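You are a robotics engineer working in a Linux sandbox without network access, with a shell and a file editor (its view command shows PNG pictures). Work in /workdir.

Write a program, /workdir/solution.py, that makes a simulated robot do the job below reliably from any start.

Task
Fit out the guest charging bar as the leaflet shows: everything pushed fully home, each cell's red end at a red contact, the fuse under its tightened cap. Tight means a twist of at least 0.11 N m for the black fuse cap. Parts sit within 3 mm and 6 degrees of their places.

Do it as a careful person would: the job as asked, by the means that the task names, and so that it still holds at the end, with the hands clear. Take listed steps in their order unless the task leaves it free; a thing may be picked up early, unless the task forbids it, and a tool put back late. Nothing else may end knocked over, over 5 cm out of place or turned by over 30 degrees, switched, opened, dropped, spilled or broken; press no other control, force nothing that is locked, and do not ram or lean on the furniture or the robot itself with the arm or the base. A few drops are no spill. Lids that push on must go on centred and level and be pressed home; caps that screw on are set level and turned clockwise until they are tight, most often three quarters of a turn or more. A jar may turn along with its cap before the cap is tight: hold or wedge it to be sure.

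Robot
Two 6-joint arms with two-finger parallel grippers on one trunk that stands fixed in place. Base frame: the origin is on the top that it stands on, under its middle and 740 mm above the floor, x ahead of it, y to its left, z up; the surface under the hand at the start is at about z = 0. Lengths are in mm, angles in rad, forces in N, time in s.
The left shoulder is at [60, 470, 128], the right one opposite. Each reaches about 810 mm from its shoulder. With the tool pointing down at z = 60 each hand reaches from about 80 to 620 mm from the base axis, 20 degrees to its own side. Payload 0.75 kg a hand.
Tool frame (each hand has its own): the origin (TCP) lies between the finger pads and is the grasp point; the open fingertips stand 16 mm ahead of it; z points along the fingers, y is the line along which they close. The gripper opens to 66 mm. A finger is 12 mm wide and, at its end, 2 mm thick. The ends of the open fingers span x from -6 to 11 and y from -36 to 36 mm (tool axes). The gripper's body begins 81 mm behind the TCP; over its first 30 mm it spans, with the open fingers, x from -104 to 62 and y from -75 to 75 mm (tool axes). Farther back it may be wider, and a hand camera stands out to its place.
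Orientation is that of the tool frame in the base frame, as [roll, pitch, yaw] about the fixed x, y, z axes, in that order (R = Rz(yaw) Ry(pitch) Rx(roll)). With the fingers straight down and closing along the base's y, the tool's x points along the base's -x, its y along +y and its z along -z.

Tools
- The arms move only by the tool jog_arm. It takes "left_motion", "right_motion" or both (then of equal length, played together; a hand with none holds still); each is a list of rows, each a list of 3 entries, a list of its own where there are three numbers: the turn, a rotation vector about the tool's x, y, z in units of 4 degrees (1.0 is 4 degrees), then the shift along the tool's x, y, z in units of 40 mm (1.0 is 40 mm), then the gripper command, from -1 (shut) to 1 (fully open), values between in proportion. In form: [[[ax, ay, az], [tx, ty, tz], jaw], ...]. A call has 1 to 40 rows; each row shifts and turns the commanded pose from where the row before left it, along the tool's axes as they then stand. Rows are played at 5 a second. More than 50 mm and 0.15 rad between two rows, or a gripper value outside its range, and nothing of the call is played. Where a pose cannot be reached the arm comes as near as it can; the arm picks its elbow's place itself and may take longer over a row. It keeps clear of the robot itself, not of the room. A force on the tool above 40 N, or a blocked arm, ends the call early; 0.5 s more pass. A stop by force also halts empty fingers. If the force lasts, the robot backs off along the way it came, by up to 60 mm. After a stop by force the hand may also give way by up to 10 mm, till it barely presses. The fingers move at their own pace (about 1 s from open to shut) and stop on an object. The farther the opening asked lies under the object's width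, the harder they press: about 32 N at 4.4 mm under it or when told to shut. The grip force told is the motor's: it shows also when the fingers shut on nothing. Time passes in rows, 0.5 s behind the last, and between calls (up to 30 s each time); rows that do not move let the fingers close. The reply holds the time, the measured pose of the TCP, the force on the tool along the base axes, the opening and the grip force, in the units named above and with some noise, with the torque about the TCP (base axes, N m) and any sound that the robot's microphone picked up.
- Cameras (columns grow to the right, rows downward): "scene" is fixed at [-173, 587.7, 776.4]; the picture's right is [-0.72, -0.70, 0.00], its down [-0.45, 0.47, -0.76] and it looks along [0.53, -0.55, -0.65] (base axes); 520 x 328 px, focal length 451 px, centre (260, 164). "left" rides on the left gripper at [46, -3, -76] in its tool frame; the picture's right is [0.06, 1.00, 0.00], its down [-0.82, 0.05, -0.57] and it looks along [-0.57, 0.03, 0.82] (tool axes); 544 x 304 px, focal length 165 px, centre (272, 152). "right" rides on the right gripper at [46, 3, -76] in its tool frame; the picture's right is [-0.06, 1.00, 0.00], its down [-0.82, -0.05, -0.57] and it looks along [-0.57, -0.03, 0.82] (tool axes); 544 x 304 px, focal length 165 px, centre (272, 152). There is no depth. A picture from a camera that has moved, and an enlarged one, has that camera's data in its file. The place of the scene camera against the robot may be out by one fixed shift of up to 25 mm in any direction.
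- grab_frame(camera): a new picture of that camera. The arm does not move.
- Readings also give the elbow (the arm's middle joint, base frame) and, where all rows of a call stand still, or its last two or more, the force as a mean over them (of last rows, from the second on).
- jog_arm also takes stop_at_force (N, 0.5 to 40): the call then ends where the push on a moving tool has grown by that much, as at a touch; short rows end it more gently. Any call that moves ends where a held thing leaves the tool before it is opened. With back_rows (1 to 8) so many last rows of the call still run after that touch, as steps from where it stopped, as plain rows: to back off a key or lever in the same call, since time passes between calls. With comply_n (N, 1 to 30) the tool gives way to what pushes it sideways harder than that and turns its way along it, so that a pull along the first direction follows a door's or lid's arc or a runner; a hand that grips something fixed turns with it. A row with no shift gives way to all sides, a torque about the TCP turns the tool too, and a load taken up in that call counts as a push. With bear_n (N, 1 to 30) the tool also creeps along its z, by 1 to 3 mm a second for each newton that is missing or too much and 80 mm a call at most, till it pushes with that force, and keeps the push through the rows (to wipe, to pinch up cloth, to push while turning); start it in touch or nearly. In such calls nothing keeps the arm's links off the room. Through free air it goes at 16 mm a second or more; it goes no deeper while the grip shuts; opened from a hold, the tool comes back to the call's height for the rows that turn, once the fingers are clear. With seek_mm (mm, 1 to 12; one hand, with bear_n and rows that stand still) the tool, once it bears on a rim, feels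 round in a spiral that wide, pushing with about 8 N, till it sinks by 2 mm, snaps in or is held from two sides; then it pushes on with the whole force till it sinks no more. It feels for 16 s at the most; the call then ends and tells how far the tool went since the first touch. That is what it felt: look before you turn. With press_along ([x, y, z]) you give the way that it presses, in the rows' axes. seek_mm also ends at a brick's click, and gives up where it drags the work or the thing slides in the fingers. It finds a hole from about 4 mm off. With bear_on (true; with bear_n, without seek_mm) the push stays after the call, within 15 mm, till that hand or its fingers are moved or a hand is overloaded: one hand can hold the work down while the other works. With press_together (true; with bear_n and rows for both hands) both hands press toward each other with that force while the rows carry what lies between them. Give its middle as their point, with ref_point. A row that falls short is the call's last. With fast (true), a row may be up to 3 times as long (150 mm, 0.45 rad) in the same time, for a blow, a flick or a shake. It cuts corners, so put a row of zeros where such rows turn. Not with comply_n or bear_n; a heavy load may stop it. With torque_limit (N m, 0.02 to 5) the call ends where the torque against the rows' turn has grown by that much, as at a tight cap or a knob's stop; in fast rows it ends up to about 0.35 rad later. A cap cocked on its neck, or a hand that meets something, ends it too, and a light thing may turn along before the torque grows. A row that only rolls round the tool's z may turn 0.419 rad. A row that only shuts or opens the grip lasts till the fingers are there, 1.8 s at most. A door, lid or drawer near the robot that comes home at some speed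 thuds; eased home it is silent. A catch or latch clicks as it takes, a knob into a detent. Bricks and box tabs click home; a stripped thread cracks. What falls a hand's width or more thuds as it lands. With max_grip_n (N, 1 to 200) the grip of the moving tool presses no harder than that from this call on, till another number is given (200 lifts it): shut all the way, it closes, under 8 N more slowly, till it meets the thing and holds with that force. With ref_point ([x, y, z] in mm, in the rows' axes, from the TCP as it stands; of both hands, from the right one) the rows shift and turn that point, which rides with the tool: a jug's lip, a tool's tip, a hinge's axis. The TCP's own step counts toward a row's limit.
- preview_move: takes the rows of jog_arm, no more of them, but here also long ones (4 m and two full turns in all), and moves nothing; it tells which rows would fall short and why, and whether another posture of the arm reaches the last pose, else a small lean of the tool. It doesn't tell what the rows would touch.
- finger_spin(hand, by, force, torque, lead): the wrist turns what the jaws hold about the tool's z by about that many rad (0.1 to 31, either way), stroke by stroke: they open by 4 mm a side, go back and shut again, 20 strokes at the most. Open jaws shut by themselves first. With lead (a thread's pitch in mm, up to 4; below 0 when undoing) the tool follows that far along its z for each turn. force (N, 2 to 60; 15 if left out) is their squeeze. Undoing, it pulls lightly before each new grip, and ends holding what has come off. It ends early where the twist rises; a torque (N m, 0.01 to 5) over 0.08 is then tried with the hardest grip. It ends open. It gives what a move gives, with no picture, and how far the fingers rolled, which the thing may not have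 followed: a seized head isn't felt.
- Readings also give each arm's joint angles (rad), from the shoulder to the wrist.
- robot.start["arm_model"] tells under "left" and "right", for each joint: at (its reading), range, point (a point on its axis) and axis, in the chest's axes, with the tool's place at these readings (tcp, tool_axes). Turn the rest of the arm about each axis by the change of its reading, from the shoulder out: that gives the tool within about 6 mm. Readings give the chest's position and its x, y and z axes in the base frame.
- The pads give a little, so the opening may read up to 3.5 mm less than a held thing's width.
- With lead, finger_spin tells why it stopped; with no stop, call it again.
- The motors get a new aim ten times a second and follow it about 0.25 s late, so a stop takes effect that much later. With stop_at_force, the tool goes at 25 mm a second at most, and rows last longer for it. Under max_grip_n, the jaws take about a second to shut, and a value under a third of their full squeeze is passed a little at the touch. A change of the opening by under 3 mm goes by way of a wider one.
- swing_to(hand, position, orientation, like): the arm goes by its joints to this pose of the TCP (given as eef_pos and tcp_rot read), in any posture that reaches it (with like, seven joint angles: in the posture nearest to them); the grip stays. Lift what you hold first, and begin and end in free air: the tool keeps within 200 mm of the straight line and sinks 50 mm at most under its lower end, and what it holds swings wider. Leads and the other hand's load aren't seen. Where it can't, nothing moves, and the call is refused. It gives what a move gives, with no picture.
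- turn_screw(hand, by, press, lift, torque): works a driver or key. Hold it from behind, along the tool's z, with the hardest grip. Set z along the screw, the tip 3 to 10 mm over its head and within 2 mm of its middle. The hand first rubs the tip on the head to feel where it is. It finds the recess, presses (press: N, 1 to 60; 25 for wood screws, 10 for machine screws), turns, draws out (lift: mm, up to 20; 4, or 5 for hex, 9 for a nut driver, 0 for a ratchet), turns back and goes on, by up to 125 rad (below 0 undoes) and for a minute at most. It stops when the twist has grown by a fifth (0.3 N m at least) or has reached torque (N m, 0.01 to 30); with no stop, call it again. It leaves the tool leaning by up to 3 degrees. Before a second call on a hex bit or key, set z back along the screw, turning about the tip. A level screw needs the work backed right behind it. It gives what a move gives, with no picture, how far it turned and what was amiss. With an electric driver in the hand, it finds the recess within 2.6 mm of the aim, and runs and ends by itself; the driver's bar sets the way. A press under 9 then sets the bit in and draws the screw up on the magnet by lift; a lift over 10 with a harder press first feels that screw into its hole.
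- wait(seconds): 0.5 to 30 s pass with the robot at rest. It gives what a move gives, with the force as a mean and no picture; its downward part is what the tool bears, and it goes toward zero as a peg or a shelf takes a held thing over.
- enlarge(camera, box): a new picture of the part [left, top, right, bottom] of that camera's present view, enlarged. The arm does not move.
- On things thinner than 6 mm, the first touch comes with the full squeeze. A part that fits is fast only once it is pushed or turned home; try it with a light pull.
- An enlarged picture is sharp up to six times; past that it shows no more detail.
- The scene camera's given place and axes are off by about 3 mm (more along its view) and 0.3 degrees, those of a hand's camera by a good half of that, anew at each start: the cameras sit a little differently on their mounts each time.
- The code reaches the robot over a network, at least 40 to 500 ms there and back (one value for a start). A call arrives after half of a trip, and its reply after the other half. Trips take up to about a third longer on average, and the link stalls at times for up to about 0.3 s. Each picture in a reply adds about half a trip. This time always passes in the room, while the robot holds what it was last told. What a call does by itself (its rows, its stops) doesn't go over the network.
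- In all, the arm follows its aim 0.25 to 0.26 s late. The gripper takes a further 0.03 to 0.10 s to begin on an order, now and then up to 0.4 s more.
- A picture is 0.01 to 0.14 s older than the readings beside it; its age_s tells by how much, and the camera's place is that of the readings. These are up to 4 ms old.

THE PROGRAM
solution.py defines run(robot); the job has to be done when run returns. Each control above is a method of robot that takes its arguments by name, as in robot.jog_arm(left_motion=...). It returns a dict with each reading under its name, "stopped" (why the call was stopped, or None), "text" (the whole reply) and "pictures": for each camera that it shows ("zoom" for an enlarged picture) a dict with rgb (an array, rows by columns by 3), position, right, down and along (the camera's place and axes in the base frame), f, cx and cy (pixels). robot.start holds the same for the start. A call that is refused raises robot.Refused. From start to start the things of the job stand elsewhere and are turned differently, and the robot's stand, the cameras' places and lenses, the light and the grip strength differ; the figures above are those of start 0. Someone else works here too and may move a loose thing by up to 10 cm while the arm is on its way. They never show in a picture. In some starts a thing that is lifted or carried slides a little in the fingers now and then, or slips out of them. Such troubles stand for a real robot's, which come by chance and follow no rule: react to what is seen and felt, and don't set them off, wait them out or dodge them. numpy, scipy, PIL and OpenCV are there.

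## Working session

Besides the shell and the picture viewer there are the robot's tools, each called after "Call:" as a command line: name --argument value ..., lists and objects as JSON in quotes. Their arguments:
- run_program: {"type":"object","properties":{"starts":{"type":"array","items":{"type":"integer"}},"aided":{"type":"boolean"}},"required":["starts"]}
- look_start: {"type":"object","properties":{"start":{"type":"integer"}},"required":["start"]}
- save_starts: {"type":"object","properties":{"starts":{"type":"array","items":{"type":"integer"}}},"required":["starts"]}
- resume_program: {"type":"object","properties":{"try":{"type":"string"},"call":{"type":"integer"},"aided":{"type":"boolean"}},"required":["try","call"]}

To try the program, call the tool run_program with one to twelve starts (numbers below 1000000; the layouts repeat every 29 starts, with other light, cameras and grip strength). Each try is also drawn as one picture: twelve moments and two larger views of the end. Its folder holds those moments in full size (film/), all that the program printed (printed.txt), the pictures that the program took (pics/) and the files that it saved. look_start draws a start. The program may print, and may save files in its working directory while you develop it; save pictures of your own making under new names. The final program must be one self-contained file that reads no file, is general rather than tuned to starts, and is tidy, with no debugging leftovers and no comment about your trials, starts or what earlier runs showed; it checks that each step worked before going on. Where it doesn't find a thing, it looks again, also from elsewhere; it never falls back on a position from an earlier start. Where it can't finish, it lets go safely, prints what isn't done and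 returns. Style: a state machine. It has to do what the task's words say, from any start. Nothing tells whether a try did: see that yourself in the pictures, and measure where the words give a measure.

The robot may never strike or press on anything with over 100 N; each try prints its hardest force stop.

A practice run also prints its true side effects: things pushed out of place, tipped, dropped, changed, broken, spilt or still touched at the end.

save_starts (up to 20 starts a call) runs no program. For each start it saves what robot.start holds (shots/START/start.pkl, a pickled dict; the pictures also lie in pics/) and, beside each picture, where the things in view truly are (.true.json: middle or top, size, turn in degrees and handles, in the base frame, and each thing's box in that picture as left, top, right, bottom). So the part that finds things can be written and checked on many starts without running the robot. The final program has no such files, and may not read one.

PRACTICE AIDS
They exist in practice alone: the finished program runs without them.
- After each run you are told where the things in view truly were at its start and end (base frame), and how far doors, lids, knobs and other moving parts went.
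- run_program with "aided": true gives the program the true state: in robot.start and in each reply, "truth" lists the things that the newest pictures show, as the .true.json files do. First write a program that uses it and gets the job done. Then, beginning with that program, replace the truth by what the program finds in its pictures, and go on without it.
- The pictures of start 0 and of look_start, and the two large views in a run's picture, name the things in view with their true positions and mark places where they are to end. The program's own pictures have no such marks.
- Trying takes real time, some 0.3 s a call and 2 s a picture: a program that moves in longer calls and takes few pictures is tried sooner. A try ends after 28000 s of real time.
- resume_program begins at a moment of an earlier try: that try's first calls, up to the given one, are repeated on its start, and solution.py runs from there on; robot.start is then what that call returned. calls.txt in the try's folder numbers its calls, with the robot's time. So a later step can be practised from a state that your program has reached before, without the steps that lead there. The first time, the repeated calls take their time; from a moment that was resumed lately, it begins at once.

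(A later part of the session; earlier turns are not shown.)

Call:
run_program --starts '[319,320,321,322,323,325,326,327,328,329,343,346]'

```text
start 319: the program ran to its end; ended at 958 s after 452 calls; force stops 0; side effects: none; picture: runs/035_start319/film.png
truly, at the start (base frame, mm): ceramic fuse middle [378.0, -245.0, 20.0], turned 90.0 degrees; white usb charger middle [295.0, -12.0, 28.0], turned 90.0 degrees; black usb charger middle [266.0, 238.0, 19.0], turned 64.0 degrees; red travel adaptor middle [348.0, 0.0, 29.0], turned 90.0 degrees; silver battery charger middle [348.0, -90.0, 34.0], turned 90.0 degrees; green blanking plug middle [294.0, 88.0, 14.0], turned -89.0 degrees; yellow night light middle [291.0, -134.0, 30.0], turned -39.0 degrees; teal mini fan middle [416.0, 35.0, 55.0], turned 90.0 degrees; blue flat-pin charger middle [293.0, -250.0, 23.0], turned -178.0 degrees; purple cell middle [389.0, -185.0, 35.0], turned -90.0 degrees; purple cell middle [427.0, -185.0, 35.0], turned 90.0 degrees; black fuse cap middle [319.0, -377.0, 13.0], turned -1.0 degrees; plug block middle [378.0, -40.0, 18.0], turned -90.0 degrees; charging bar leaflet middle [564.0, -56.0, 133.0], turned -89.0 degrees; thumb screw middle [312.0, 313.0, 19.0], turned 90.0 degrees; thumb screw middle [268.0, 313.0, 19.0], turned 90.0 degrees
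truly, at the end (base frame, mm): ceramic fuse middle [230.0, -271.0, 45.0], turned -46.0 degrees; white usb charger middle [295.0, -12.0, 28.0], turned 90.0 degrees; black usb charger middle [266.0, 238.0, 19.0], turned 64.0 degrees; red travel adaptor middle [348.0, 0.0, 29.0], turned 90.0 degrees; silver battery charger middle [348.0, -90.0, 34.0], turned 90.0 degrees; green blanking plug middle [116.0, 171.0, 15.0], turned -112.0 degrees; yellow night light middle [291.0, -134.0, 30.0], turned -39.0 degrees; teal mini fan middle [416.0, 35.0, 55.0], turned 90.0 degrees; blue flat-pin charger middle [293.0, -250.0, 23.0], turned -178.0 degrees; purple cell middle [389.0, -185.0, 35.0], turned -90.0 degrees; purple cell middle [427.0, -185.0, 35.0], turned 90.0 degrees; black fuse cap middle [230.0, -272.0, 53.0], turned 124.0 degrees; blue disc middle [240.0, -470.0, 16.0], turned -70.0 degrees; circuit board middle [266.0, 359.0, 24.0], turned -90.0 degrees; yellow fuse middle [316.0, 359.0, 23.0], turned -90.0 degrees; small parts block middle [280.0, 345.0, 10.0], turned -90.0 degrees
green blanking plug, approach: it is no longer there
green blanking plug, search: it was not where it had been
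green blanking plug, plan: no grip reaches it
green blanking plug, grip: the fingers met something
green blanking plug, plan: no grip reaches it
green blanking plug, plan: no grip reaches it
green blanking plug, plan: no grip reaches it
Not done: green blanking plug, silver battery charger, purple cell, purple cell, red travel adaptor, black USB charger, white USB charger, blue flat-pin charger, teal mini fan, yellow night light

start 320: the program ran to its end; ended at 1190 s after 565 calls; force stops 0; side effects: none; picture: runs/035_start320/film.png
truly, at the start (base frame, mm): ceramic fuse middle [378.0, -195.0, 20.0], turned 90.0 degrees; white usb charger middle [314.0, 283.0, 13.0], turned 179.0 degrees; black usb charger middle [295.0, 153.0, 28.0], turned -90.0 degrees; red travel adaptor middle [348.0, 50.0, 29.0], turned 90.0 degrees; silver battery charger middle [348.0, -40.0, 34.0], turned 90.0 degrees; green blanking plug middle [428.0, -289.0, 19.0], turned -39.0 degrees; yellow night light middle [416.0, 165.0, 45.0], turned 90.0 degrees; teal mini fan middle [416.0, 85.0, 55.0], turned 90.0 degrees; blue flat-pin charger middle [416.0, 5.0, 31.0], turned 90.0 degrees; purple cell middle [389.0, -135.0, 35.0], turned -90.0 degrees; purple cell middle [429.0, -152.0, 35.0], turned -90.0 degrees; black fuse cap middle [489.0, -297.0, 13.0], turned 14.0 degrees; plug block middle [378.0, 10.0, 18.0], turned -90.0 degrees; charging bar leaflet middle [578.0, -19.0, 133.0], turned -89.0 degrees; thumb screw middle [312.0, 363.0, 19.0], turned 90.0 degrees; thumb screw middle [268.0, 363.0, 19.0], turned 90.0 degrees
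truly, at the end (base frame, mm): ceramic fuse middle [230.0, -222.0, 45.0], turned -60.0 degrees; white usb charger middle [314.0, 283.0, 13.0], turned 179.0 degrees; black usb charger middle [295.0, 153.0, 28.0], turned -90.0 degrees; red travel adaptor middle [348.0, 50.0, 29.0], turned 90.0 degrees; silver battery charger middle [348.0, -40.0, 34.0], turned 90.0 degrees; green blanking plug middle [115.0, -249.0, 15.0], turned -61.0 degrees; yellow night light middle [416.0, 165.0, 45.0], turned 90.0 degrees; teal mini fan middle [416.0, 85.0, 55.0], turned 90.0 degrees; blue flat-pin charger middle [416.0, 5.0, 31.0], turned 90.0 degrees; purple cell middle [389.0, -135.0, 35.0], turned -90.0 degrees; purple cell middle [428.0, -153.0, 35.0], turned -90.0 degrees; black fuse cap middle [230.0, -222.0, 53.0], turned 47.0 degrees; circuit board middle [266.0, 409.0, 24.0], turned -90.0 degrees; yellow fuse middle [316.0, 409.0, 23.0], turned -90.0 degrees; blue disc middle [240.0, -420.0, 16.0], turned -70.0 degrees; thumb screw middle [268.0, 363.0, 19.0], turned 90.0 degrees
green blanking plug, search: it was not where it had been
green blanking plug, plan: no grip reaches it
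green blanking plug, plan: no grip reaches it
green blanking plug, plan: no grip reaches it
green blanking plug, plan: no grip reaches it
green blanking plug, plan: no grip reaches it
green blanking plug, choose: it is not to be seen
green blanking plug, choose: it is not to be seen
green blanking plug, choose: it is not to be seen
green blanking plug, choose: it is not to be seen
green blanking plug, choose: it is not to be seen
green blanking plug, choose: it is not to be seen
Not done: green blanking plug, silver battery charger, purple cell, purple cell, red travel adaptor, black USB charger, white USB charger, blue flat-pin charger, teal mini fan, yellow night light

start 321: the program ran to its end; ended at 1058 s after 519 calls; force stops 0; side effects: none; picture: runs/035_start321/film.png
truly, at the start (base frame, mm): ceramic fuse middle [378.0, -245.0, 20.0], turned 90.0 degrees; white usb charger middle [348.0, 150.0, 35.0], turned 90.0 degrees; black usb charger middle [403.0, 236.0, 13.0], turned -15.0 degrees; red travel adaptor middle [302.0, 14.0, 28.0], turned -123.0 degrees; silver battery charger middle [333.0, -309.0, 23.0], turned -87.0 degrees; green blanking plug middle [451.0, -334.0, 19.0], turned -118.0 degrees; yellow night light middle [465.0, 192.0, 30.0], turned -53.0 degrees; teal mini fan middle [416.0, 35.0, 55.0], turned 90.0 degrees; blue flat-pin charger middle [297.0, 83.0, 25.0], turned -90.0 degrees; purple cell middle [395.0, -226.0, 33.0], turned -76.0 degrees; purple cell middle [460.0, -185.0, 7.0], turned 89.0 degrees; black fuse cap middle [387.0, -333.0, 13.0], turned 165.0 degrees; plug block middle [378.0, -40.0, 18.0], turned -90.0 degrees; thumb screw middle [312.0, 313.0, 19.0], turned 90.0 degrees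; thumb screw middle [268.0, 313.0, 19.0], turned 90.0 degrees; charging bar leaflet middle [566.0, -57.0, 133.0], turned -91.0 degrees
truly, at the end (base frame, mm): ceramic fuse middle [230.0, -272.0, 45.0], turned -180.0 degrees; white usb charger middle [230.0, 144.0, 51.0], turned 90.0 degrees; black usb charger middle [230.0, 56.0, 51.0], turned 90.0 degrees; red travel adaptor middle [230.0, -32.0, 45.0], turned -90.0 degrees; silver battery charger middle [230.0, -120.0, 50.0], turned 90.0 degrees; green blanking plug middle [230.0, -208.0, 40.0], turned 90.0 degrees; yellow night light middle [230.0, 144.0, 101.0], turned 90.0 degrees; teal mini fan middle [231.0, 57.0, 111.0], turned 88.0 degrees; blue flat-pin charger middle [230.0, -32.0, 75.0], turned 90.0 degrees; purple cell middle [218.0, -120.0, 73.0], turned 90.0 degrees; purple cell middle [242.0, -120.0, 73.0], turned 90.0 degrees; black fuse cap middle [230.0, -272.0, 53.0], turned -52.0 degrees; blue disc middle [240.0, -470.0, 16.0], turned -70.0 degrees; circuit board middle [266.0, 359.0, 24.0], turned -90.0 degrees; battery case middle [245.0, 580.0, 11.0], turned -90.0 degrees; yellow fuse middle [316.0, 359.0, 23.0], turned -90.0 degrees
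The bar is fitted out.

start 322: the program ran to its end; ended at 867 s after 454 calls; force stops 0; side effects: none; picture: runs/035_start322/film.png
truly, at the start (base frame, mm): ceramic fuse middle [393.0, -164.0, 20.0], turned 90.0 degrees; white usb charger middle [442.0, 312.0, 13.0], turned -77.0 degrees; black usb charger middle [299.0, 189.0, 20.0], turned -92.0 degrees; red travel adaptor middle [362.0, 81.0, 29.0], turned 90.0 degrees; silver battery charger middle [362.0, -9.0, 34.0], turned 90.0 degrees; green blanking plug middle [155.0, -149.0, 19.0], turned -49.0 degrees; yellow night light middle [352.0, 311.0, 30.0], turned 107.0 degrees; teal mini fan middle [430.0, 116.0, 55.0], turned 90.0 degrees; blue flat-pin charger middle [292.0, 251.0, 23.0], turned -86.0 degrees; purple cell middle [404.0, -104.0, 35.0], turned -90.0 degrees; purple cell middle [442.0, -104.0, 35.0], turned 90.0 degrees; black fuse cap middle [347.0, -267.0, 13.0], turned -6.0 degrees; plug block middle [392.0, 41.0, 18.0], turned -90.0 degrees; thumb screw middle [312.0, 413.0, 19.0], turned 90.0 degrees; thumb screw middle [268.0, 413.0, 19.0], turned 90.0 degrees; charging bar leaflet middle [578.0, 11.0, 133.0], turned -91.0 degrees
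truly, at the end (base frame, mm): ceramic fuse middle [230.0, -171.0, 45.0], turned 46.0 degrees; white usb charger middle [230.0, 244.0, 51.0], turned 90.0 degrees; black usb charger middle [230.0, 156.0, 51.0], turned 90.0 degrees; red travel adaptor middle [230.0, 68.0, 45.0], turned 90.0 degrees; silver battery charger middle [230.0, -20.0, 50.0], turned 90.0 degrees; green blanking plug middle [230.0, -108.0, 40.0], turned 90.0 degrees; yellow night light middle [230.0, 244.0, 101.0], turned 90.0 degrees; teal mini fan middle [230.0, 157.0, 111.0], turned 89.0 degrees; blue flat-pin charger middle [230.0, 69.0, 75.0], turned -89.0 degrees; purple cell middle [218.0, -20.0, 73.0], turned 91.0 degrees; purple cell middle [242.0, -20.0, 73.0], turned 90.0 degrees; black fuse cap middle [230.0, -172.0, 53.0], turned -62.0 degrees; circuit board middle [266.0, 459.0, 24.0], turned -90.0 degrees; thumb screw middle [268.0, 413.0, 19.0], turned 90.0 degrees; yellow fuse middle [316.0, 459.0, 23.0], turned -90.0 degrees; small parts block middle [280.0, 445.0, 10.0], turned -90.0 degrees
purple cell, search: it was not where it had been
The bar is fitted out.

start 323: the program ran to its end; ended at 910 s after 490 calls; force stops 0; side effects: none; picture: runs/035_start323/film.png
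truly, at the start (base frame, mm): ceramic fuse middle [378.0, -245.0, 20.0], turned 90.0 degrees; white usb charger middle [332.0, 225.0, 13.0], turned -17.0 degrees; black usb charger middle [348.0, 75.0, 35.0], turned 90.0 degrees; red travel adaptor middle [348.0, 0.0, 29.0], turned 90.0 degrees; silver battery charger middle [348.0, -90.0, 34.0], turned 90.0 degrees; green blanking plug middle [426.0, -348.0, 19.0], turned -29.0 degrees; yellow night light middle [426.0, 196.0, 30.0], turned 32.0 degrees; teal mini fan middle [416.0, 35.0, 55.0], turned 90.0 degrees; blue flat-pin charger middle [297.0, 173.0, 29.0], turned 30.0 degrees; purple cell middle [390.0, -185.0, 35.0], turned -90.0 degrees; purple cell middle [428.0, -185.0, 35.0], turned 90.0 degrees; black fuse cap middle [313.0, -373.0, 13.0], turned 123.0 degrees; plug block middle [378.0, -40.0, 18.0], turned -90.0 degrees; charging bar leaflet middle [579.0, -60.0, 133.0], turned -90.0 degrees; thumb screw middle [312.0, 313.0, 19.0], turned 90.0 degrees; thumb screw middle [268.0, 313.0, 19.0], turned 90.0 degrees
truly, at the end (base frame, mm): ceramic fuse middle [230.0, -272.0, 45.0], turned 60.0 degrees; white usb charger middle [230.0, 144.0, 51.0], turned -90.0 degrees; black usb charger middle [230.0, 56.0, 51.0], turned 90.0 degrees; red travel adaptor middle [230.0, -32.0, 45.0], turned 90.0 degrees; silver battery charger middle [230.0, -120.0, 50.0], turned 90.0 degrees; green blanking plug middle [230.0, -208.0, 40.0], turned 90.0 degrees; yellow night light middle [230.0, 144.0, 101.0], turned 90.0 degrees; teal mini fan middle [230.0, 55.0, 111.0], turned 90.0 degrees; blue flat-pin charger middle [230.0, -31.0, 75.0], turned 89.0 degrees; purple cell middle [242.0, -120.0, 73.0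], turned 90.0 degrees; purple cell middle [217.0, -120.0, 73.0], turned 90.0 degrees; black fuse cap middle [230.0, -272.0, 53.0], turned 99.0 degrees; blue disc middle [240.0, -470.0, 16.0], turned -70.0 degrees; circuit board middle [266.0, 359.0, 24.0], turned -90.0 degrees; battery case middle [245.0, 580.0, 11.0], turned -90.0 degrees; yellow fuse middle [316.0, 359.0, 23.0], turned -90.0 degrees
green blanking plug, approach: it is no longer there
green blanking plug, search: it was not where it had been
The bar is fitted out.

start 325: the program ran to its end; ended at 852 s after 456 calls; force stops 0; side effects: none; picture: runs/035_start325/film.png
truly, at the start (base frame, mm): ceramic fuse middle [428.0, -195.0, 20.0], turned 90.0 degrees; white usb charger middle [384.0, 283.0, 13.0], turned -81.0 degrees; black usb charger middle [347.0, 28.0, 31.0], turned -111.0 degrees; red travel adaptor middle [457.0, 282.0, 18.0], turned -7.0 degrees; silver battery charger middle [398.0, -40.0, 34.0], turned 90.0 degrees; green blanking plug middle [470.0, -286.0, 19.0], turned -6.0 degrees; yellow night light middle [341.0, 103.0, 30.0], turned -7.0 degrees; teal mini fan middle [466.0, 85.0, 55.0], turned 90.0 degrees; blue flat-pin charger middle [347.0, -123.0, 25.0], turned -90.0 degrees; purple cell middle [440.0, -135.0, 35.0], turned -90.0 degrees; purple cell middle [478.0, -172.0, 33.0], turned -90.0 degrees; black fuse cap middle [388.0, -321.0, 13.0], turned 74.0 degrees; thumb screw middle [362.0, 363.0, 19.0], turned 90.0 degrees; thumb screw middle [318.0, 363.0, 19.0], turned 90.0 degrees; yellow fuse middle [366.0, 409.0, 23.0], turned -90.0 degrees; small parts block middle [330.0, 395.0, 10.0], turned -90.0 degrees
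truly, at the end (base frame, mm): ceramic fuse middle [280.0, -222.0, 45.0], turned -30.0 degrees; white usb charger middle [280.0, 194.0, 51.0], turned 90.0 degrees; black usb charger middle [280.0, 106.0, 51.0], turned -90.0 degrees; red travel adaptor middle [280.0, 18.0, 45.0], turned -90.0 degrees; silver battery charger middle [280.0, -70.0, 50.0], turned 90.0 degrees; green blanking plug middle [280.0, -158.0, 40.0], turned -90.0 degrees; yellow night light middle [280.0, 194.0, 101.0], turned 90.0 degrees; teal mini fan middle [280.0, 107.0, 111.0], turned 90.0 degrees; blue flat-pin charger middle [280.0, 18.0, 75.0], turned 90.0 degrees; purple cell middle [267.0, -70.0, 73.0], turned 90.0 degrees; purple cell middle [292.0, -70.0, 73.0], turned 90.0 degrees; black fuse cap middle [280.0, -222.0, 53.0], turned 1.0 degrees; circuit board middle [316.0, 409.0, 24.0], turned -90.0 degrees; blue disc middle [290.0, -420.0, 16.0], turned -70.0 degrees; thumb screw middle [318.0, 363.0, 19.0], turned 90.0 degrees; yellow fuse middle [366.0, 409.0, 23.0], turned -90.0 degrees
red travel adaptor, approach: it is no longer there
red travel adaptor, search: it was not where it had been
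The bar is fitted out.

start 326: the program ran to its end; ended at 948 s after 475 calls; force stops 0; side effects: none; picture: runs/035_start326/film.png
truly, at the start (base frame, mm): white usb charger middle [398.0, 100.0, 35.0], turned 90.0 degrees; black usb charger middle [344.0, -210.0, 25.0], turned 90.0 degrees; red travel adaptor middle [350.0, -55.0, 25.0], turned -90.0 degrees; silver battery charger middle [379.0, -406.0, 29.0], turned -168.0 degrees; green blanking plug middle [468.0, -378.0, 19.0], turned 109.0 degrees; yellow night light middle [344.0, -143.0, 11.0], turned 171.0 degrees; teal mini fan middle [466.0, -15.0, 55.0], turned 90.0 degrees; blue flat-pin charger middle [466.0, -95.0, 31.0], turned 90.0 degrees; purple cell middle [457.0, -276.0, 31.0], turned -98.0 degrees; purple cell middle [477.0, -235.0, 35.0], turned 90.0 degrees; black fuse cap middle [570.0, -384.0, 13.0], turned 17.0 degrees; orange case lid middle [420.0, 530.0, 9.0], turned -90.0 degrees; battery case middle [295.0, 530.0, 11.0], turned -90.0 degrees; power bank leaflet middle [624.0, 530.0, 133.0], turned -90.0 degrees; yellow fuse middle [366.0, 309.0, 23.0], turned -90.0 degrees; circuit board middle [316.0, 309.0, 24.0], turned -90.0 degrees
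truly, at the end (base frame, mm): white usb charger middle [280.0, 94.0, 51.0], turned -90.0 degrees; black usb charger middle [280.0, 6.0, 51.0], turned 90.0 degrees; red travel adaptor middle [280.0, -82.0, 45.0], turned 90.0 degrees; silver battery charger middle [280.0, -170.0, 50.0], turned 90.0 degrees; green blanking plug middle [280.0, -258.0, 40.0], turned -90.0 degrees; yellow night light middle [282.0, 94.0, 101.0], turned -90.0 degrees; teal mini fan middle [280.0, 6.0, 111.0], turned 91.0 degrees; blue flat-pin charger middle [280.0, -82.0, 75.0], turned 90.0 degrees; purple cell middle [292.0, -170.0, 73.0], turned 90.0 degrees; purple cell middle [267.0, -170.0, 73.0], turned 90.0 degrees; black fuse cap middle [280.0, -322.0, 53.0], turned 155.0 degrees; blue disc middle [290.0, -520.0, 16.0], turned -70.0 degrees; battery case middle [295.0, 530.0, 11.0], turned -90.0 degrees; circuit board middle [316.0, 309.0, 24.0], turned -90.0 degrees; orange case lid middle [420.0, 530.0, 9.0], turned -90.0 degrees; yellow disc middle [420.0, -520.0, 13.0], turned -70.0 degrees
The bar is fitted out.

start 327: the program ran to its end; ended at 1064 s after 505 calls; force stops 5, the hardest at 54 N; side effects: none; picture: runs/035_start327/film.png
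truly, at the start (base frame, mm): ceramic fuse middle [378.0, -295.0, 20.0], turned 90.0 degrees; white usb charger middle [348.0, 100.0, 35.0], turned 90.0 degrees; black usb charger middle [297.0, 194.0, 13.0], turned -2.0 degrees; red travel adaptor middle [348.0, -50.0, 29.0], turned 90.0 degrees; silver battery charger middle [348.0, -140.0, 34.0], turned 90.0 degrees; green blanking plug middle [294.0, -289.0, 21.0], turned 160.0 degrees; yellow night light middle [290.0, 40.0, 30.0], turned 34.0 degrees; teal mini fan middle [416.0, -15.0, 55.0], turned 90.0 degrees; blue flat-pin charger middle [416.0, -95.0, 31.0], turned 90.0 degrees; purple cell middle [389.0, -235.0, 35.0], turned -90.0 degrees; purple cell middle [427.0, -235.0, 35.0], turned 90.0 degrees; black fuse cap middle [438.0, -408.0, 13.0], turned 35.0 degrees; plug block middle [378.0, -90.0, 18.0], turned -90.0 degrees; thumb screw middle [268.0, 263.0, 19.0], turned 90.0 degrees; thumb screw middle [312.0, 263.0, 19.0], turned 90.0 degrees; small parts block middle [280.0, 295.0, 10.0], turned -90.0 degrees
truly, at the end (base frame, mm): ceramic fuse middle [230.0, -321.0, 45.0], turned -62.0 degrees; white usb charger middle [230.0, 94.0, 51.0], turned -90.0 degrees; black usb charger middle [230.0, 6.0, 51.0], turned -90.0 degrees; red travel adaptor middle [230.0, -82.0, 45.0], turned -90.0 degrees; silver battery charger middle [230.0, -170.0, 50.0], turned 90.0 degrees; green blanking plug middle [230.0, -258.0, 40.0], turned -90.0 degrees; yellow night light middle [230.0, 94.0, 101.0], turned 87.0 degrees; teal mini fan middle [230.0, 6.0, 111.0], turned 90.0 degrees; blue flat-pin charger middle [230.0, -82.0, 75.0], turned 90.0 degrees; purple cell middle [217.0, -170.0, 73.0],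 turned 90.0 degrees; purple cell middle [242.0, -170.0, 73.0], turned 90.0 degrees; black fuse cap middle [230.0, -322.0, 53.0], turned 94.0 degrees; battery case middle [245.0, 530.0, 11.0], turned -90.0 degrees; blue disc middle [240.0, -520.0, 16.0], turned -70.0 degrees; orange case lid middle [370.0, 530.0, 9.0], turned -90.0 degrees; yellow disc middle [370.0, -520.0, 13.0], turned -70.0 degrees
fuse cap, insert: stopped in row 4 (right hand): the force on the tool passed its limit at 40 N (the readings 
fuse cap, set_down: stopped in row 2 (right hand): the force on the tool passed its limit at 46 N (the reading
fuse cap, set_down: stopped in row 3 (right hand): the force on the tool passed its limit at 46 N (the reading
The bar is fitted out.

start 328: the program ran to its end; ended at 941 s after 519 calls; force stops 0; side effects: none; picture: runs/035_start328/film.png
truly, at the start (base frame, mm): ceramic fuse middle [378.0, -245.0, 20.0], turned 90.0 degrees; white usb charger middle [330.0, 232.0, 13.0], turned 101.0 degrees; black usb charger middle [465.0, 221.0, 13.0], turned -110.0 degrees; red travel adaptor middle [348.0, 0.0, 29.0], turned 90.0 degrees; silver battery charger middle [348.0, -90.0, 34.0], turned 90.0 degrees; green blanking plug middle [382.0, -344.0, 19.0], turned 19.0 degrees; yellow night light middle [296.0, -8.0, 26.0], turned -92.0 degrees; teal mini fan middle [416.0, 35.0, 55.0], turned 90.0 degrees; blue flat-pin charger middle [468.0, -49.0, 20.0], turned 179.0 degrees; purple cell middle [390.0, -185.0, 35.0], turned -90.0 degrees; purple cell middle [428.0, -185.0, 35.0], turned 90.0 degrees; black fuse cap middle [464.0, -396.0, 13.0], turned 8.0 degrees; plug block middle [378.0, -40.0, 18.0], turned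 -90.0 degrees; thumb screw middle [268.0, 313.0, 19.0], turned 90.0 degrees; thumb screw middle [312.0, 313.0, 19.0], turned 90.0 degrees; charging bar leaflet middle [581.0, -74.0, 133.0], turned -90.0 degrees
truly, at the end (base frame, mm): ceramic fuse middle [230.0, -272.0, 45.0], turned 45.0 degrees; white usb charger middle [230.0, 144.0, 51.0], turned 90.0 degrees; black usb charger middle [230.0, 56.0, 51.0], turned 90.0 degrees; red travel adaptor middle [230.0, -32.0, 45.0], turned -90.0 degrees; silver battery charger middle [230.0, -120.0, 50.0], turned 90.0 degrees; green blanking plug middle [230.0, -208.0, 40.0], turned 90.0 degrees; yellow night light middle [230.0, 145.0, 101.0], turned -90.0 degrees; teal mini fan middle [230.0, 57.0, 111.0], turned 90.0 degrees; blue flat-pin charger middle [230.0, -32.0, 75.0], turned -91.0 degrees; purple cell middle [217.0, -120.0, 73.0], turned 90.0 degrees; purple cell middle [242.0, -120.0, 73.0], turned 90.0 degrees; black fuse cap middle [230.0, -272.0, 53.0], turned 124.0 degrees; blue disc middle [240.0, -470.0, 16.0], turned -70.0 degrees; circuit board middle [266.0, 359.0, 24.0], turned -90.0 degrees; battery case middle [245.0, 580.0, 11.0], turned -90.0 degrees; yellow fuse middle [316.0, 359.0, 23.0], turned -90.0 degrees
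fuse cap, approach: it is no longer there
fuse cap, search: it was not where it had been
solution.py:2015: UserWarning: Gimbal lock detected. Setting third angle to zero since it is not possible to uniquely determine all angles.
  state = getattr(self, state.name.lower())()
The bar is fitted out.

start 329: the program ran to its end; ended at 917 s after 442 calls; force stops 0; side effects: none; picture: runs/035_start329/film.png
truly, at the start (base frame, mm): ceramic fuse middle [428.0, -245.0, 20.0], turned 90.0 degrees; white usb charger middle [356.0, 228.0, 13.0], turned -110.0 degrees; black usb charger middle [349.0, 117.0, 34.0], turned 27.0 degrees; red travel adaptor middle [398.0, 0.0, 29.0], turned 90.0 degrees; silver battery charger middle [398.0, -90.0, 34.0], turned 90.0 degrees; green blanking plug middle [228.0, -360.0, 19.0], turned -123.0 degrees; yellow night light middle [428.0, 245.0, 30.0], turned -135.0 degrees; teal mini fan middle [466.0, 35.0, 55.0], turned 90.0 degrees; blue flat-pin charger middle [508.0, 200.0, 23.0], turned -88.0 degrees; purple cell middle [439.0, -185.0, 35.0], turned -90.0 degrees; purple cell middle [477.0, -185.0, 35.0], turned 90.0 degrees; black fuse cap middle [540.0, -308.0, 13.0], turned 177.0 degrees; plug block middle [428.0, -40.0, 18.0], turned -90.0 degrees; thumb screw middle [362.0, 313.0, 19.0], turned 90.0 degrees; thumb screw middle [318.0, 313.0, 19.0], turned 90.0 degrees; charging bar leaflet middle [617.0, -48.0, 133.0], turned -88.0 degrees
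truly, at the end (base frame, mm): ceramic fuse middle [280.0, -272.0, 45.0], turned -45.0 degrees; white usb charger middle [280.0, 144.0, 51.0], turned 90.0 degrees; black usb charger middle [280.0, 56.0, 51.0], turned -90.0 degrees; red travel adaptor middle [280.0, -32.0, 45.0], turned 90.0 degrees; silver battery charger middle [280.0, -120.0, 50.0], turned 90.0 degrees; green blanking plug middle [280.0, -208.0, 40.0], turned -90.0 degrees; yellow night light middle [280.0, 144.0, 101.0], turned 90.0 degrees; teal mini fan middle [280.0, 58.0, 111.0], turned 89.0 degrees; blue flat-pin charger middle [280.0, -32.0, 75.0], turned -90.0 degrees; purple cell middle [268.0, -120.0, 73.0], turned 90.0 degrees; purple cell middle [292.0, -120.0, 73.0], turned 91.0 degrees; black fuse cap middle [280.0, -272.0, 53.0], turned -123.0 degrees; blue disc middle [290.0, -470.0, 16.0], turned -70.0 degrees; battery case middle [295.0, 580.0, 11.0], turned -90.0 degrees; circuit board middle [316.0, 359.0, 24.0], turned -90.0 degrees; yellow fuse middle [366.0, 359.0, 23.0], turned -90.0 degrees
The bar is fitted out.

start 343: the program ran to its end; ended at 933 s after 490 calls; force stops 0; side effects: none; picture: runs/035_start343/film.png
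truly, at the start (base frame, mm): ceramic fuse middle [378.0, -245.0, 20.0], turned 90.0 degrees; white usb charger middle [496.0, 236.0, 13.0], turned -168.0 degrees; black usb charger middle [298.0, 95.0, 32.0], turned 121.0 degrees; red travel adaptor middle [348.0, 0.0, 29.0], turned 90.0 degrees; silver battery charger middle [348.0, -90.0, 34.0], turned 90.0 degrees; green blanking plug middle [457.0, -353.0, 19.0], turned 130.0 degrees; yellow night light middle [468.0, 19.0, 12.0], turned 25.0 degrees; teal mini fan middle [416.0, 35.0, 55.0], turned 90.0 degrees; blue flat-pin charger middle [416.0, -45.0, 31.0], turned 90.0 degrees; purple cell middle [390.0, -185.0, 35.0], turned -90.0 degrees; purple cell middle [428.0, -185.0, 35.0], turned 90.0 degrees; black fuse cap middle [266.0, -361.0, 13.0], turned 144.0 degrees; plug block middle [378.0, -40.0, 18.0], turned -90.0 degrees; charging bar leaflet middle [579.0, -60.0, 133.0], turned -90.0 degrees; thumb screw middle [312.0, 313.0, 19.0], turned 90.0 degrees; thumb screw middle [268.0, 313.0, 19.0], turned 90.0 degrees
truly, at the end (base frame, mm): ceramic fuse middle [230.0, -272.0, 45.0], turned -78.0 degrees; white usb charger middle [230.0, 144.0, 51.0], turned 90.0 degrees; black usb charger middle [230.0, 56.0, 51.0], turned -90.0 degrees; red travel adaptor middle [230.0, -32.0, 45.0], turned 90.0 degrees; silver battery charger middle [230.0, -120.0, 50.0], turned 90.0 degrees; green blanking plug middle [230.0, -208.0, 40.0], turned 90.0 degrees; yellow night light middle [230.0, 143.0, 101.0], turned 88.0 degrees; teal mini fan middle [230.0, 55.0, 111.0], turned 89.0 degrees; blue flat-pin charger middle [230.0, -32.0, 75.0], turned 90.0 degrees; purple cell middle [217.0, -120.0, 73.0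], turned 90.0 degrees; purple cell middle [242.0, -120.0, 73.0], turned 90.0 degrees; black fuse cap middle [230.0, -272.0, 53.0], turned -95.0 degrees; blue disc middle [240.0, -470.0, 16.0], turned -70.0 degrees; circuit board middle [266.0, 359.0, 24.0], turned -90.0 degrees; yellow fuse middle [316.0, 359.0, 23.0], turned -90.0 degrees; yellow disc middle [370.0, -470.0, 13.0], turned -70.0 degrees
The bar is fitted out.

start 346: the program ran to its end; ended at 1023 s after 572 calls; force stops 0; side effects: none; picture: runs/035_start346/film.png
truly, at the start (base frame, mm): ceramic fuse middle [428.0, -145.0, 20.0], turned 90.0 degrees; white usb charger middle [464.0, 381.0, 13.0], turned 59.0 degrees; black usb charger middle [436.0, 310.0, 13.0], turned -110.0 degrees; red travel adaptor middle [350.0, 282.0, 25.0], turned -91.0 degrees; silver battery charger middle [398.0, 10.0, 34.0], turned 90.0 degrees; green blanking plug middle [465.0, -213.0, 19.0], turned -147.0 degrees; yellow night light middle [466.0, 215.0, 45.0], turned 90.0 degrees; teal mini fan middle [466.0, 135.0, 55.0], turned 90.0 degrees; blue flat-pin charger middle [348.0, 127.0, 28.0], turned 57.0 degrees; purple cell middle [439.0, -85.0, 35.0], turned -90.0 degrees; purple cell middle [477.0, -85.0, 35.0], turned 90.0 degrees; black fuse cap middle [581.0, -216.0, 13.0], turned 69.0 degrees; plug block middle [428.0, 60.0, 18.0], turned -90.0 degrees; thumb screw middle [362.0, 413.0, 19.0], turned 90.0 degrees; thumb screw middle [318.0, 413.0, 19.0], turned 90.0 degrees; yellow fuse middle [366.0, 459.0, 23.0], turned -90.0 degrees
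truly, at the end (base frame, mm): ceramic fuse middle [280.0, -172.0, 45.0], turned -11.0 degrees; white usb charger middle [280.0, 244.0, 51.0], turned -90.0 degrees; black usb charger middle [280.0, 156.0, 51.0], turned 90.0 degrees; red travel adaptor middle [280.0, 68.0, 45.0], turned 90.0 degrees; silver battery charger middle [280.0, -20.0, 50.0], turned 90.0 degrees; green blanking plug middle [280.0, -108.0, 40.0], turned -90.0 degrees; yellow night light middle [280.0, 244.0, 101.0], turned 90.0 degrees; teal mini fan middle [280.0, 156.0, 111.0], turned 89.0 degrees; blue flat-pin charger middle [280.0, 69.0, 75.0], turned 89.0 degrees; purple cell middle [293.0, -20.0, 73.0], turned 90.0 degrees; purple cell middle [267.0, -20.0, 73.0], turned 90.0 degrees; black fuse cap middle [280.0, -172.0, 53.0], turned 78.0 degrees; circuit board middle [316.0, 459.0, 24.0], turned -90.0 degrees; thumb screw middle [318.0, 413.0, 19.0], turned 90.0 degrees; winder foot middle [300.0, -540.0, 58.0], turned -90.0 degrees; small parts block middle [330.0, 445.0, 10.0], turned -90.0 degrees
purple cell, search: it was not where it had been
The bar is fitted out.
```

```bash
cd /workdir/dev; for s in 319 320; do echo "#### $s"; awk '/== LOCATE green/{f=1} f' ../runs/035_start$s/log.txt | grep "located\|leg \|SETBACK\|searched\|found green\|in hand\|STOPPED\|HEARD" | sed 's/ moved.*//' | cut -c1-165 | head -44; done
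```

```text
#### 319
[142 321s] located [293.2 86.1 13.7 -49.5 -1.7 89.3] [0.68] 1.00 275.00
[142 321s] leg left w 36 tilt 50.00 tool [ 289.6 85.8 26.5 -178.3 0.5 -0.6] goal [ 116.2 80. 19. 0. 0. -150. ] False
[158 358s] in hand [ 0.6 0. 0.5 -0.5 -0.2 0. ] 0.48 142.76
[166 375s] located [ 117.7 78.4 19. -0. 0. -147.6] [0.7] 1.00 322.35
[166 375s] leg right w 5 tilt -0.00 tool [ 120. 79.8 41. 180. 0. -147.6] goal [ 226.8 -208.2 40. 0. 0. -90.4] True
[172 392s] SETBACK it is no longer there
[177 399s] located [128.4 85.5 20.3 92.8 -10.9 -20.1] [0.] 1.00 0.00
[181 405s] searched [163.5 117.1 16.7 131.9 -2.9 0.2] 0.55 0.73
[181 405s] SETBACK it was not where it had been
[185 413s] located [ 165.5 118.3 15.1 -131.8 -0.2 -178.1] [0.43] 0.73 320.25
[185 413s] SETBACK no grip reaches it
[214 455s] found green blanking plug [ 165.2 118.5 15.2 -131.2 -1.1 -177.9] 0.61 0.52
[218 483s] located [ 166.7 119.4 15. -132.2 -1. -177.9] [0.47] 0.73 279.20
[218 483s] leg left w 27 tilt -91.58 tool [ 164.1 105. 18.9 -172.4 42.8 -102.2] goal [116.4 80. 18.1 -91.6 -17.9 18.4] False
[227 504s] SETBACK the fingers met something
[232 510s] located [162. 129.4 15.1 131.5 0.3 -23.6] [0.37] 0.73 328.86
[232 510s] leg left w 37 tilt 119.94 tool [155.1 123.7 24.5 164.4 -12.9 56.2] goal [116.4 170. 15.1 131.5 0.3 120.7] False
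[248 543s] in hand [ 1.4 0.6 0.3 1. -0.2 1. ] 0.63 125.38
[256 557s] located [116.6 168.6 15.1 131.5 -0.2 119.1] [0.53] 0.73 280.36
[256 557s] leg left w 36 tilt 130.00 tool [ 120.1 170.5 26.2 179.8 -1.5 -150.9] goal [ 116.4 170. 15.1 131.5 -0.2 -120.3] False
[269 584s] in hand [-0.9 0.2 0.1 0.7 -0.2 -0. ] 0.62 127.85
[277 597s] located [ 116.2 168.7 15.1 -131.9 1.3 58.6] [0.49] 0.73 290.53
[277 597s] leg left w 36 tilt -130.00 tool [ 117.5 168.1 26.3 -178.7 1.9 148.6] goal [ 116.4 170. 15.1 -131.9 1.3 -122.8] False
[289 626s] in hand [ 0.5 0.1 -0.9 -0.2 0.4 -0.3] 0.56 164.87
[297 640s] located [ 115.8 169.3 15.1 -131.9 -0.1 -124.1] [0.5] 0.73 311.64
[297 640s] leg left w 36 tilt -130.00 tool [114.6 170.2 26.3 179.9 1.9 -34.1] goal [ 116.4 170. 15.1 -131.9 -0.1 120.3] False
[310 667s] in hand [ 0.7 0.2 -1. 0.8 -0.4 -1. ] 0.51 162.90
[318 680s] located [115.4 169. 15. 132.1 0.5 -59.2] [0.48] 0.73 294.82
[318 680s] SETBACK no grip reaches it
[322 689s] located [115.5 169.3 15. 132.1 -1.4 -59.7] [0.47] 0.73 298.65
[322 689s] leg left w 36 tilt 130.00 tool [111.8 167.4 26.1 178.6 -2.1 30.4] goal [116.4 170. 15. 132.1 -1.4 -3.2] False
[335 714s] in hand [ 1.2 0.1 -0.2 -0.4 -0.2 -0.2] 0.59 129.33
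[343 728s] located [ 117.1 169.6 15.1 -131.8 0.9 175.9] [0.51] 0.73 285.08
[343 728s] SETBACK no grip reaches it
[373 774s] found green blanking plug [ 115.3 168.7 15.1 -131.6 0.3 175.9] 0.62 0.51
[377 801s] located [ 116.8 169. 15.1 -131.7 -1.1 176.5] [0.46] 0.73 324.49
[377 801s] leg left w 36 tilt 130.00 tool [ 116.8 164.9 26.2 -178.9 -1.7 86.5] goal [ 116.5 170. 15.1 -131.7 -1.1 -27.5] False
[392 829s] in hand [ 1.8 0.1 -0.4 0. -0.1 0. ] 0.57 123.90
[400 842s] located [116. 168.4 15. 132. -0.5 151.2] [0.5] 0.73 291.72
[400 842s] SETBACK no grip reaches it
[430 886s] found green blanking plug [115.1 168.5 15.2 131. 0.1 150.7] 0.63 0.36
[434 912s] located [116. 168.3 15. 132.1 0.6 151.2] [0.5] 0.73 304.59
[434 912s] leg left w 36 tilt 130.00 tool [ 117.9 171.9 26.1 -179.4 -2.1 -118.8] goal [ 116.4 170. 15. 132.1 0.6 -118.7] False
[447 941s] in hand [ 0.4 0.2 -0.3 0.1 -2.8 -0. ] 0.67 120.69
#### 320
[149 343s] located [ 416. -271.1 11.8 -104.6 -75.8 146.5] [0.] 1.00 0.00
[153 350s] searched [ 360.1 -262.7 16. 132.2 1. 89. ] 0.54 0.73
[153 350s] SETBACK it was not where it had been
[157 358s] located [ 359.9 -264. 15. 132.1 -1.1 90.1] [0.47] 0.73 308.11
[157 358s] leg right w 36 tilt 130.00 tool [ 364. -264.2 26.1 178.9 -2.1 -179.9] goal [ 116.8 -250. 15. 132.1 -1.1 177.6] False
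[170 382s] in hand [ 0.1 0. -0.3 0. -0.1 -0.3] 0.63 129.09
[178 395s] located [ 116.8 -253.2 15. -132.5 0.1 -3.3] [0.52] 0.73 291.86
[178 395s] leg right w 36 tilt 130.00 tool [ 117.1 -249. 26. 179.9 -2.5 -93.3] goal [ 116.8 -250. 15. -132.5 0.1 -60.3] False
[192 419s] in hand [-1.2 0. -0.8 -0.4 -0.2 -0.1] 0.64 128.10
[200 432s] located [ 115.3 -250.5 15. 132.2 0.2 119.6] [0.51] 0.73 295.58
[200 432s] SETBACK no grip reaches it
[229 475s] found green blanking plug [ 115.7 -250.1 15.2 -131.3 1.2 -60.3] 0.65 0.52
[234 514s] located [ 117. -251. 15. 132. -0.2 119.6] [0.5] 0.73 308.87
[234 514s] leg right w 36 tilt 130.00 tool [ 120.6 -249. 26.1 179.8 -2. -150.4] goal [ 117.1 -250. 15. 132. -0.2 179.5] False
[248 539s] in hand [-0.5 0. -0.6 0. -0.1 -0.5] 0.63 126.86
[256 552s] located [ 116.3 -251.7 15. 132.5 -1. 178.8] [0.51] 0.72 295.32
[256 552s] SETBACK no grip reaches it
[285 592s] found green blanking plug [ 116.6 -250.7 15.4 129.9 1.1 179.3] 0.69 0.37
[289 617s] located [ 116.5 -248.7 15.1 131.9 -0. 178.9] [0.41] 0.73 327.98
[289 617s] leg right w 36 tilt 130.00 tool [ 116.6 -244.6 26.1 180. -1.9 -91.1] goal [ 117.1 -250. 15.1 131.9 -0. 119.9] False
[302 648s] in hand [-0.4 -0. -0.4 -0.7 -0.2 -1.2] 0.61 130.32
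[310 661s] located [ 115.8 -250.9 15. 132.4 0.8 119.9] [0.51] 0.73 292.54
[310 661s] SETBACK no grip reaches it
[339 704s] found green blanking plug [ 116. -249.6 15.1 131.6 -0.7 119.1] 0.66 0.25
[344 740s] located [ 117.2 -251.1 15. 132.1 0.1 119.4] [0.53] 0.73 294.33
[344 740s] leg right w 36 tilt 130.00 tool [ 120.8 -249.1 26.1 -179.9 -2.1 -150.6] goal [ 117.2 -250. 15. 132.1 0.1 -179.8] False
[356 762s] in hand [-0.3 0. -0.1 -0.2 -0.1 0.1] 0.65 132.79
[364 775s] located [ 116.6 -253. 15. 132.4 -0.4 178.8] [0.52] 0.73 295.60
[364 775s] SETBACK no grip reaches it
[368 784s] located [ 115.6 -252.5 15. -132.1 -0.3 -0.4] [0.51] 0.73 318.04
[368 784s] leg right w 36 tilt 130.00 tool [ 115.6 -248.3 26.1 -179.7 -2.1 -90.4] goal [ 117.2 -250. 15. -132.1 -0.3 -59.4] False
[381 807s] in hand [-0.8 0. -0.4 -0.3 -0.1 -0. ] 0.61 128.35
[389 820s] located [ 115.4 -250.6 15. -132.3 -0.6 -59.8] [0.51] 0.73 291.76
[389 820s] SETBACK no grip reaches it
[418 860s] found green blanking plug [569.2 34.8 30.8 20.4 -37.7 125.2] 0.00 1.00
[418 860s] SETBACK it is not to be seen
[444 918s] found green blanking plug [ 115.9 -249.5 15.1 -131.5 1.1 -61.1] 0.69 0.18
[444 918s] SETBACK it is not to be seen
[474 983s] found green blanking plug [628.5 -12.9 28.8 118.6 -48.2 138. ] 0.00 1.00
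[474 983s] SETBACK it is not to be seen
[504 1051s] found green blanking plug [419.3 83.3 29.7 179.2 62.1 -93.9] 0.00 1.00
[504 1051s] SETBACK it is not to be seen
[534 1109s] found green blanking plug [566.2 37.4 28.9 47. 60.5 -2.1] 0.00 1.00
[534 1109s] SETBACK it is not to be seen
```

```bash
cd /workdir/dev; cat t_mc.py; cat t_plan.py | head -40; awk '/== LOCATE fuse cap/{f=1} /== LOCATE green/{f=0} f' ../runs/035_start327/log.txt | grep "located\|leg \|SETBACK\|peck\|STOPPED\|offset\|in hand" | sed 's/ moved.*//; s/(the readings.*//' | cut -c1-150 | head -70
```

```text
"""t_mc.py runs: move each loose part at random and see whether any grip takes it aside"""
from t_plan import *
rng=np.random.default_rng(1)
for s in sys.argv[1:]:
    rng=np.random.default_rng(int(s.split('start')[1]))
    J=scene_of(s); sc=J.scene; n=0; t=time.time()
    for p in sc.loose:
        home=p.frame
        stored=p.slot is not None and norm((home-sc.block@p.slot)[:3,3])<10 or 'cell' in p.name
        for k in range(0 if stored else 24):
            a=rng.uniform(0,2*np.pi); d=rng.uniform(45,100); p.frame=home; c=pose(p.middle); yaw=rng.uniform(-.5,.5)
            F=p.squared(home) if 'green' not in p.name and 'yellow' not in p.name else home
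            if abs(F[2,2])>0.9 and p.folds and p.fitting is PLUG and 'green' not in p.name and 'silver' not in p.name: F=p.turned(F,turn(EX*np.pi/2))
            F=shifted(c@spin(yaw)@inv(c)@F,(d*np.cos(a),d*np.sin(a),0)); F=shifted(F,-apply(F,p.shape.points)[:,2].min()*EZ); p.frame=F
            if clearance(np.vstack([apply(F,p.shape.points),p.middle])+5*EZ,sc.things(p))<4: continue
            n+=1
            if Planner(p,sc,J.rig.arms).leg_aside(): continue
            ok=Planner(p,sc,J.rig.arms,3.0).leg_aside()
            print(s,p.name,ps(F).round(),'reach',round(min(norm((p.middle-a.shoulder)[:2]) for a in J.rig.arms)),'nudge' if ok else 'NONE',flush=True)
        p.frame,p.seated=sc.seat_of(p),True
    print(s,'n',n,round(time.time()-t),flush=True)
"""t_plan.py runs... : plan every part of the surveyed scene, hop by hop, with routes"""
from t_find import *
def scene_of(s):
    f=f'/tmp/sc_{os.path.basename(rundir(s))}.pkl'; J,V=survey_views(s)
    if not os.path.exists(f):
        J.rig.survey=lambda shift:V; J.surveys=0; J.survey(); D.job=J; pickle.dump(D.world(),open(f,'wb'))
    restore(J,pickle.load(open(f,'rb'))); return J
def put(arm,T,op): arm.read=forward(arm.shoulder,arm.joints_for(T)); arm.reply={arm.side+'_gripper_width':op}
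def plan_all(J,s):
    sc=J.scene; line=f'{s}:'; t=time.time()
    for p in sc.loose:
        line+=f' |{p.name.replace("fuse ","")[:4]}'; J.part=p
        for hop in range(7):
            try:
                if J.plan() is State.LOCATE: line+=f' ASIDE {J.part.name[:4]}'; J.plan()
            except Setback as e: line+=' NOPLAN'; break
            q,L=J.part,J.leg; T=q.frame@L.grip.tool; c,op=room_cost(T,L.grip.width,sc.things(q),4)
            put(L.arm,pose((300,L.arm.sign*200,250),DOWN),op); r1=route_to(L.arm,T@pose(-BACK*EZ),sc.things())
            put(L.arm,shifted(T,LIFT*EZ),L.grip.width); G=shifted(L.goal,(q.entry+HOVER if L.seats else LIFT)*EZ)@L.grip.tool
            r2=route_to(L.arm,G,sc.things(q),apply(inv(L.grip.tool),q.shape.hull))
            c2=room_cost(L.goal@L.grip.tool,L.grip.width,sc.things(q),4)[0]
            if c>1.5 or c2>1.5 or not L.seats or hop or L.grip.cost>1: line+=f' {"" if any(L.grip is g for g in q.grips) else "V%.1f"%L.grip.cost}w{L.grip.width:.0f}t{L.grip.tilt/DEG:.0f}c{c:.1f}'+(f'/{c2:.1f}' if c2>1.5 else '')
            line+=('' if r1 else ' NOROUTE1')+('' if r2 else ' NOROUTE2')
            q.frame=shifted(L.goal,(1,1,0)); q.stopovers+=1; J.part=p
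            if L.seats: break
        p.frame,p.seated=sc.seat_of(p),True
    print(re.sub(r' \|\w+ ?(?= \||$)','',line),f'{time.time()-t:.0f}s',flush=True)
import re
if __name__=='__main__':
    for s in sys.argv[1:]: plan_all(scene_of(s),s)
[78 169s] located [ 435.5 -409.6 0. -0. -0. -172.1] [0.6] 1.00 260.34
[78 169s] leg right w 24 tilt -0.00 tool [ 435.5 -409.6 26. 180. 0. -82.1] goal [ 228.3 -323.4 40. 0. 0. -0.2] True
[91 202s] in hand [0.5 0. 2.2 0.2 0.1 0.2] 0.51 121.08
[91 202s] offset [ 1.5 -0.62 37.34] [-0.1 0.2 0. ]
[93 205s] in hand [ 0. -0. -0.1 0. 0.1 -0.1] 0.48 113.14
[93 205s] offset [ 0.3 -1.44 16.15] [-0.1 -0. 0. ]
[97 212s] peck [0. 0.] [ 0.27 -0.42 10.76] [-0.21 1.07 5.95] IN [-4.1, -2.2, 23.8]
[98 212s] in hand [-0.7 0.1 -0.7 -0.8 -0.3 0.1] 0.48 107.01
[98 212s] offset [-0.84 0.36 7.03] [ 0.1 -1.1 0. ]
[99 214s] STOPPED stopped in row 4 (right hand): the force on the tool passed its limit at 40 N 
[99 214s] SETBACK stopped in row 4 (right hand): the force on the tool passed its limit at 40 N 
[100 216s] STOPPED stopped in row 3 (right hand): the force on the tool passed its limit at 47 N 
[101 217s] STOPPED stopped in row 2 (right hand): the force on the tool passed its limit at 46 N 
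[101 217s] SETBACK stopped in row 2 (right hand): the force on the tool passed its limit at 46 N 
[102 218s] STOPPED stopped in row 3 (right hand): the force on the tool passed its limit at 54 N 
[103 219s] STOPPED stopped in row 3 (right hand): the force on the tool passed its limit at 46 N 
[103 219s] SETBACK stopped in row 3 (right hand): the force on the tool passed its limit at 46 N 
[107 232s] in hand [ 2. -0.2 3.2 1.1 2.1 -0.5] 0.51 109.56
[115 246s] located [ 117.3 -251. 2.2 -0. -0. 48.4] [0.6] 1.00 265.19
[115 246s] leg right w 24 tilt -0.00 tool [ 117.3 -251. 28.2 180. 0. 138.4] goal [ 228.3 -323.4 40. 0. 0. -0.2] True
[130 279s] in hand [-0.4 0. 1.7 0.2 0.1 0.1] 0.49 103.39
[130 279s] offset [-1.98 2.28 40.66] [ 0.7 -0.1 -0. ]
[132 283s] in hand [-0.1 -0.1 0.2 0.3 0.1 -0.3] 0.53 101.42
[132 283s] offset [-2.65 1.39 16.9 ] [ 0.3 0.9 -0. ]
[135 288s] peck [0. 0.] [ 0.04 -0.08 9.28] [1.4 0.63 3.95] IN [1.2, -1.5, 25.2]
[136 288s] in hand [-0.1 -0.2 0.1 0.7 -0.1 0.1] 0.55 111.73
[136 288s] offset [0.19 0.22 3.92] [ 0.1 0.8 -0. ]
[164 399s] STOPPED stopped in row 28 (right hand): the torque grew by the amount asked; the commanded pose is now the measured one
```

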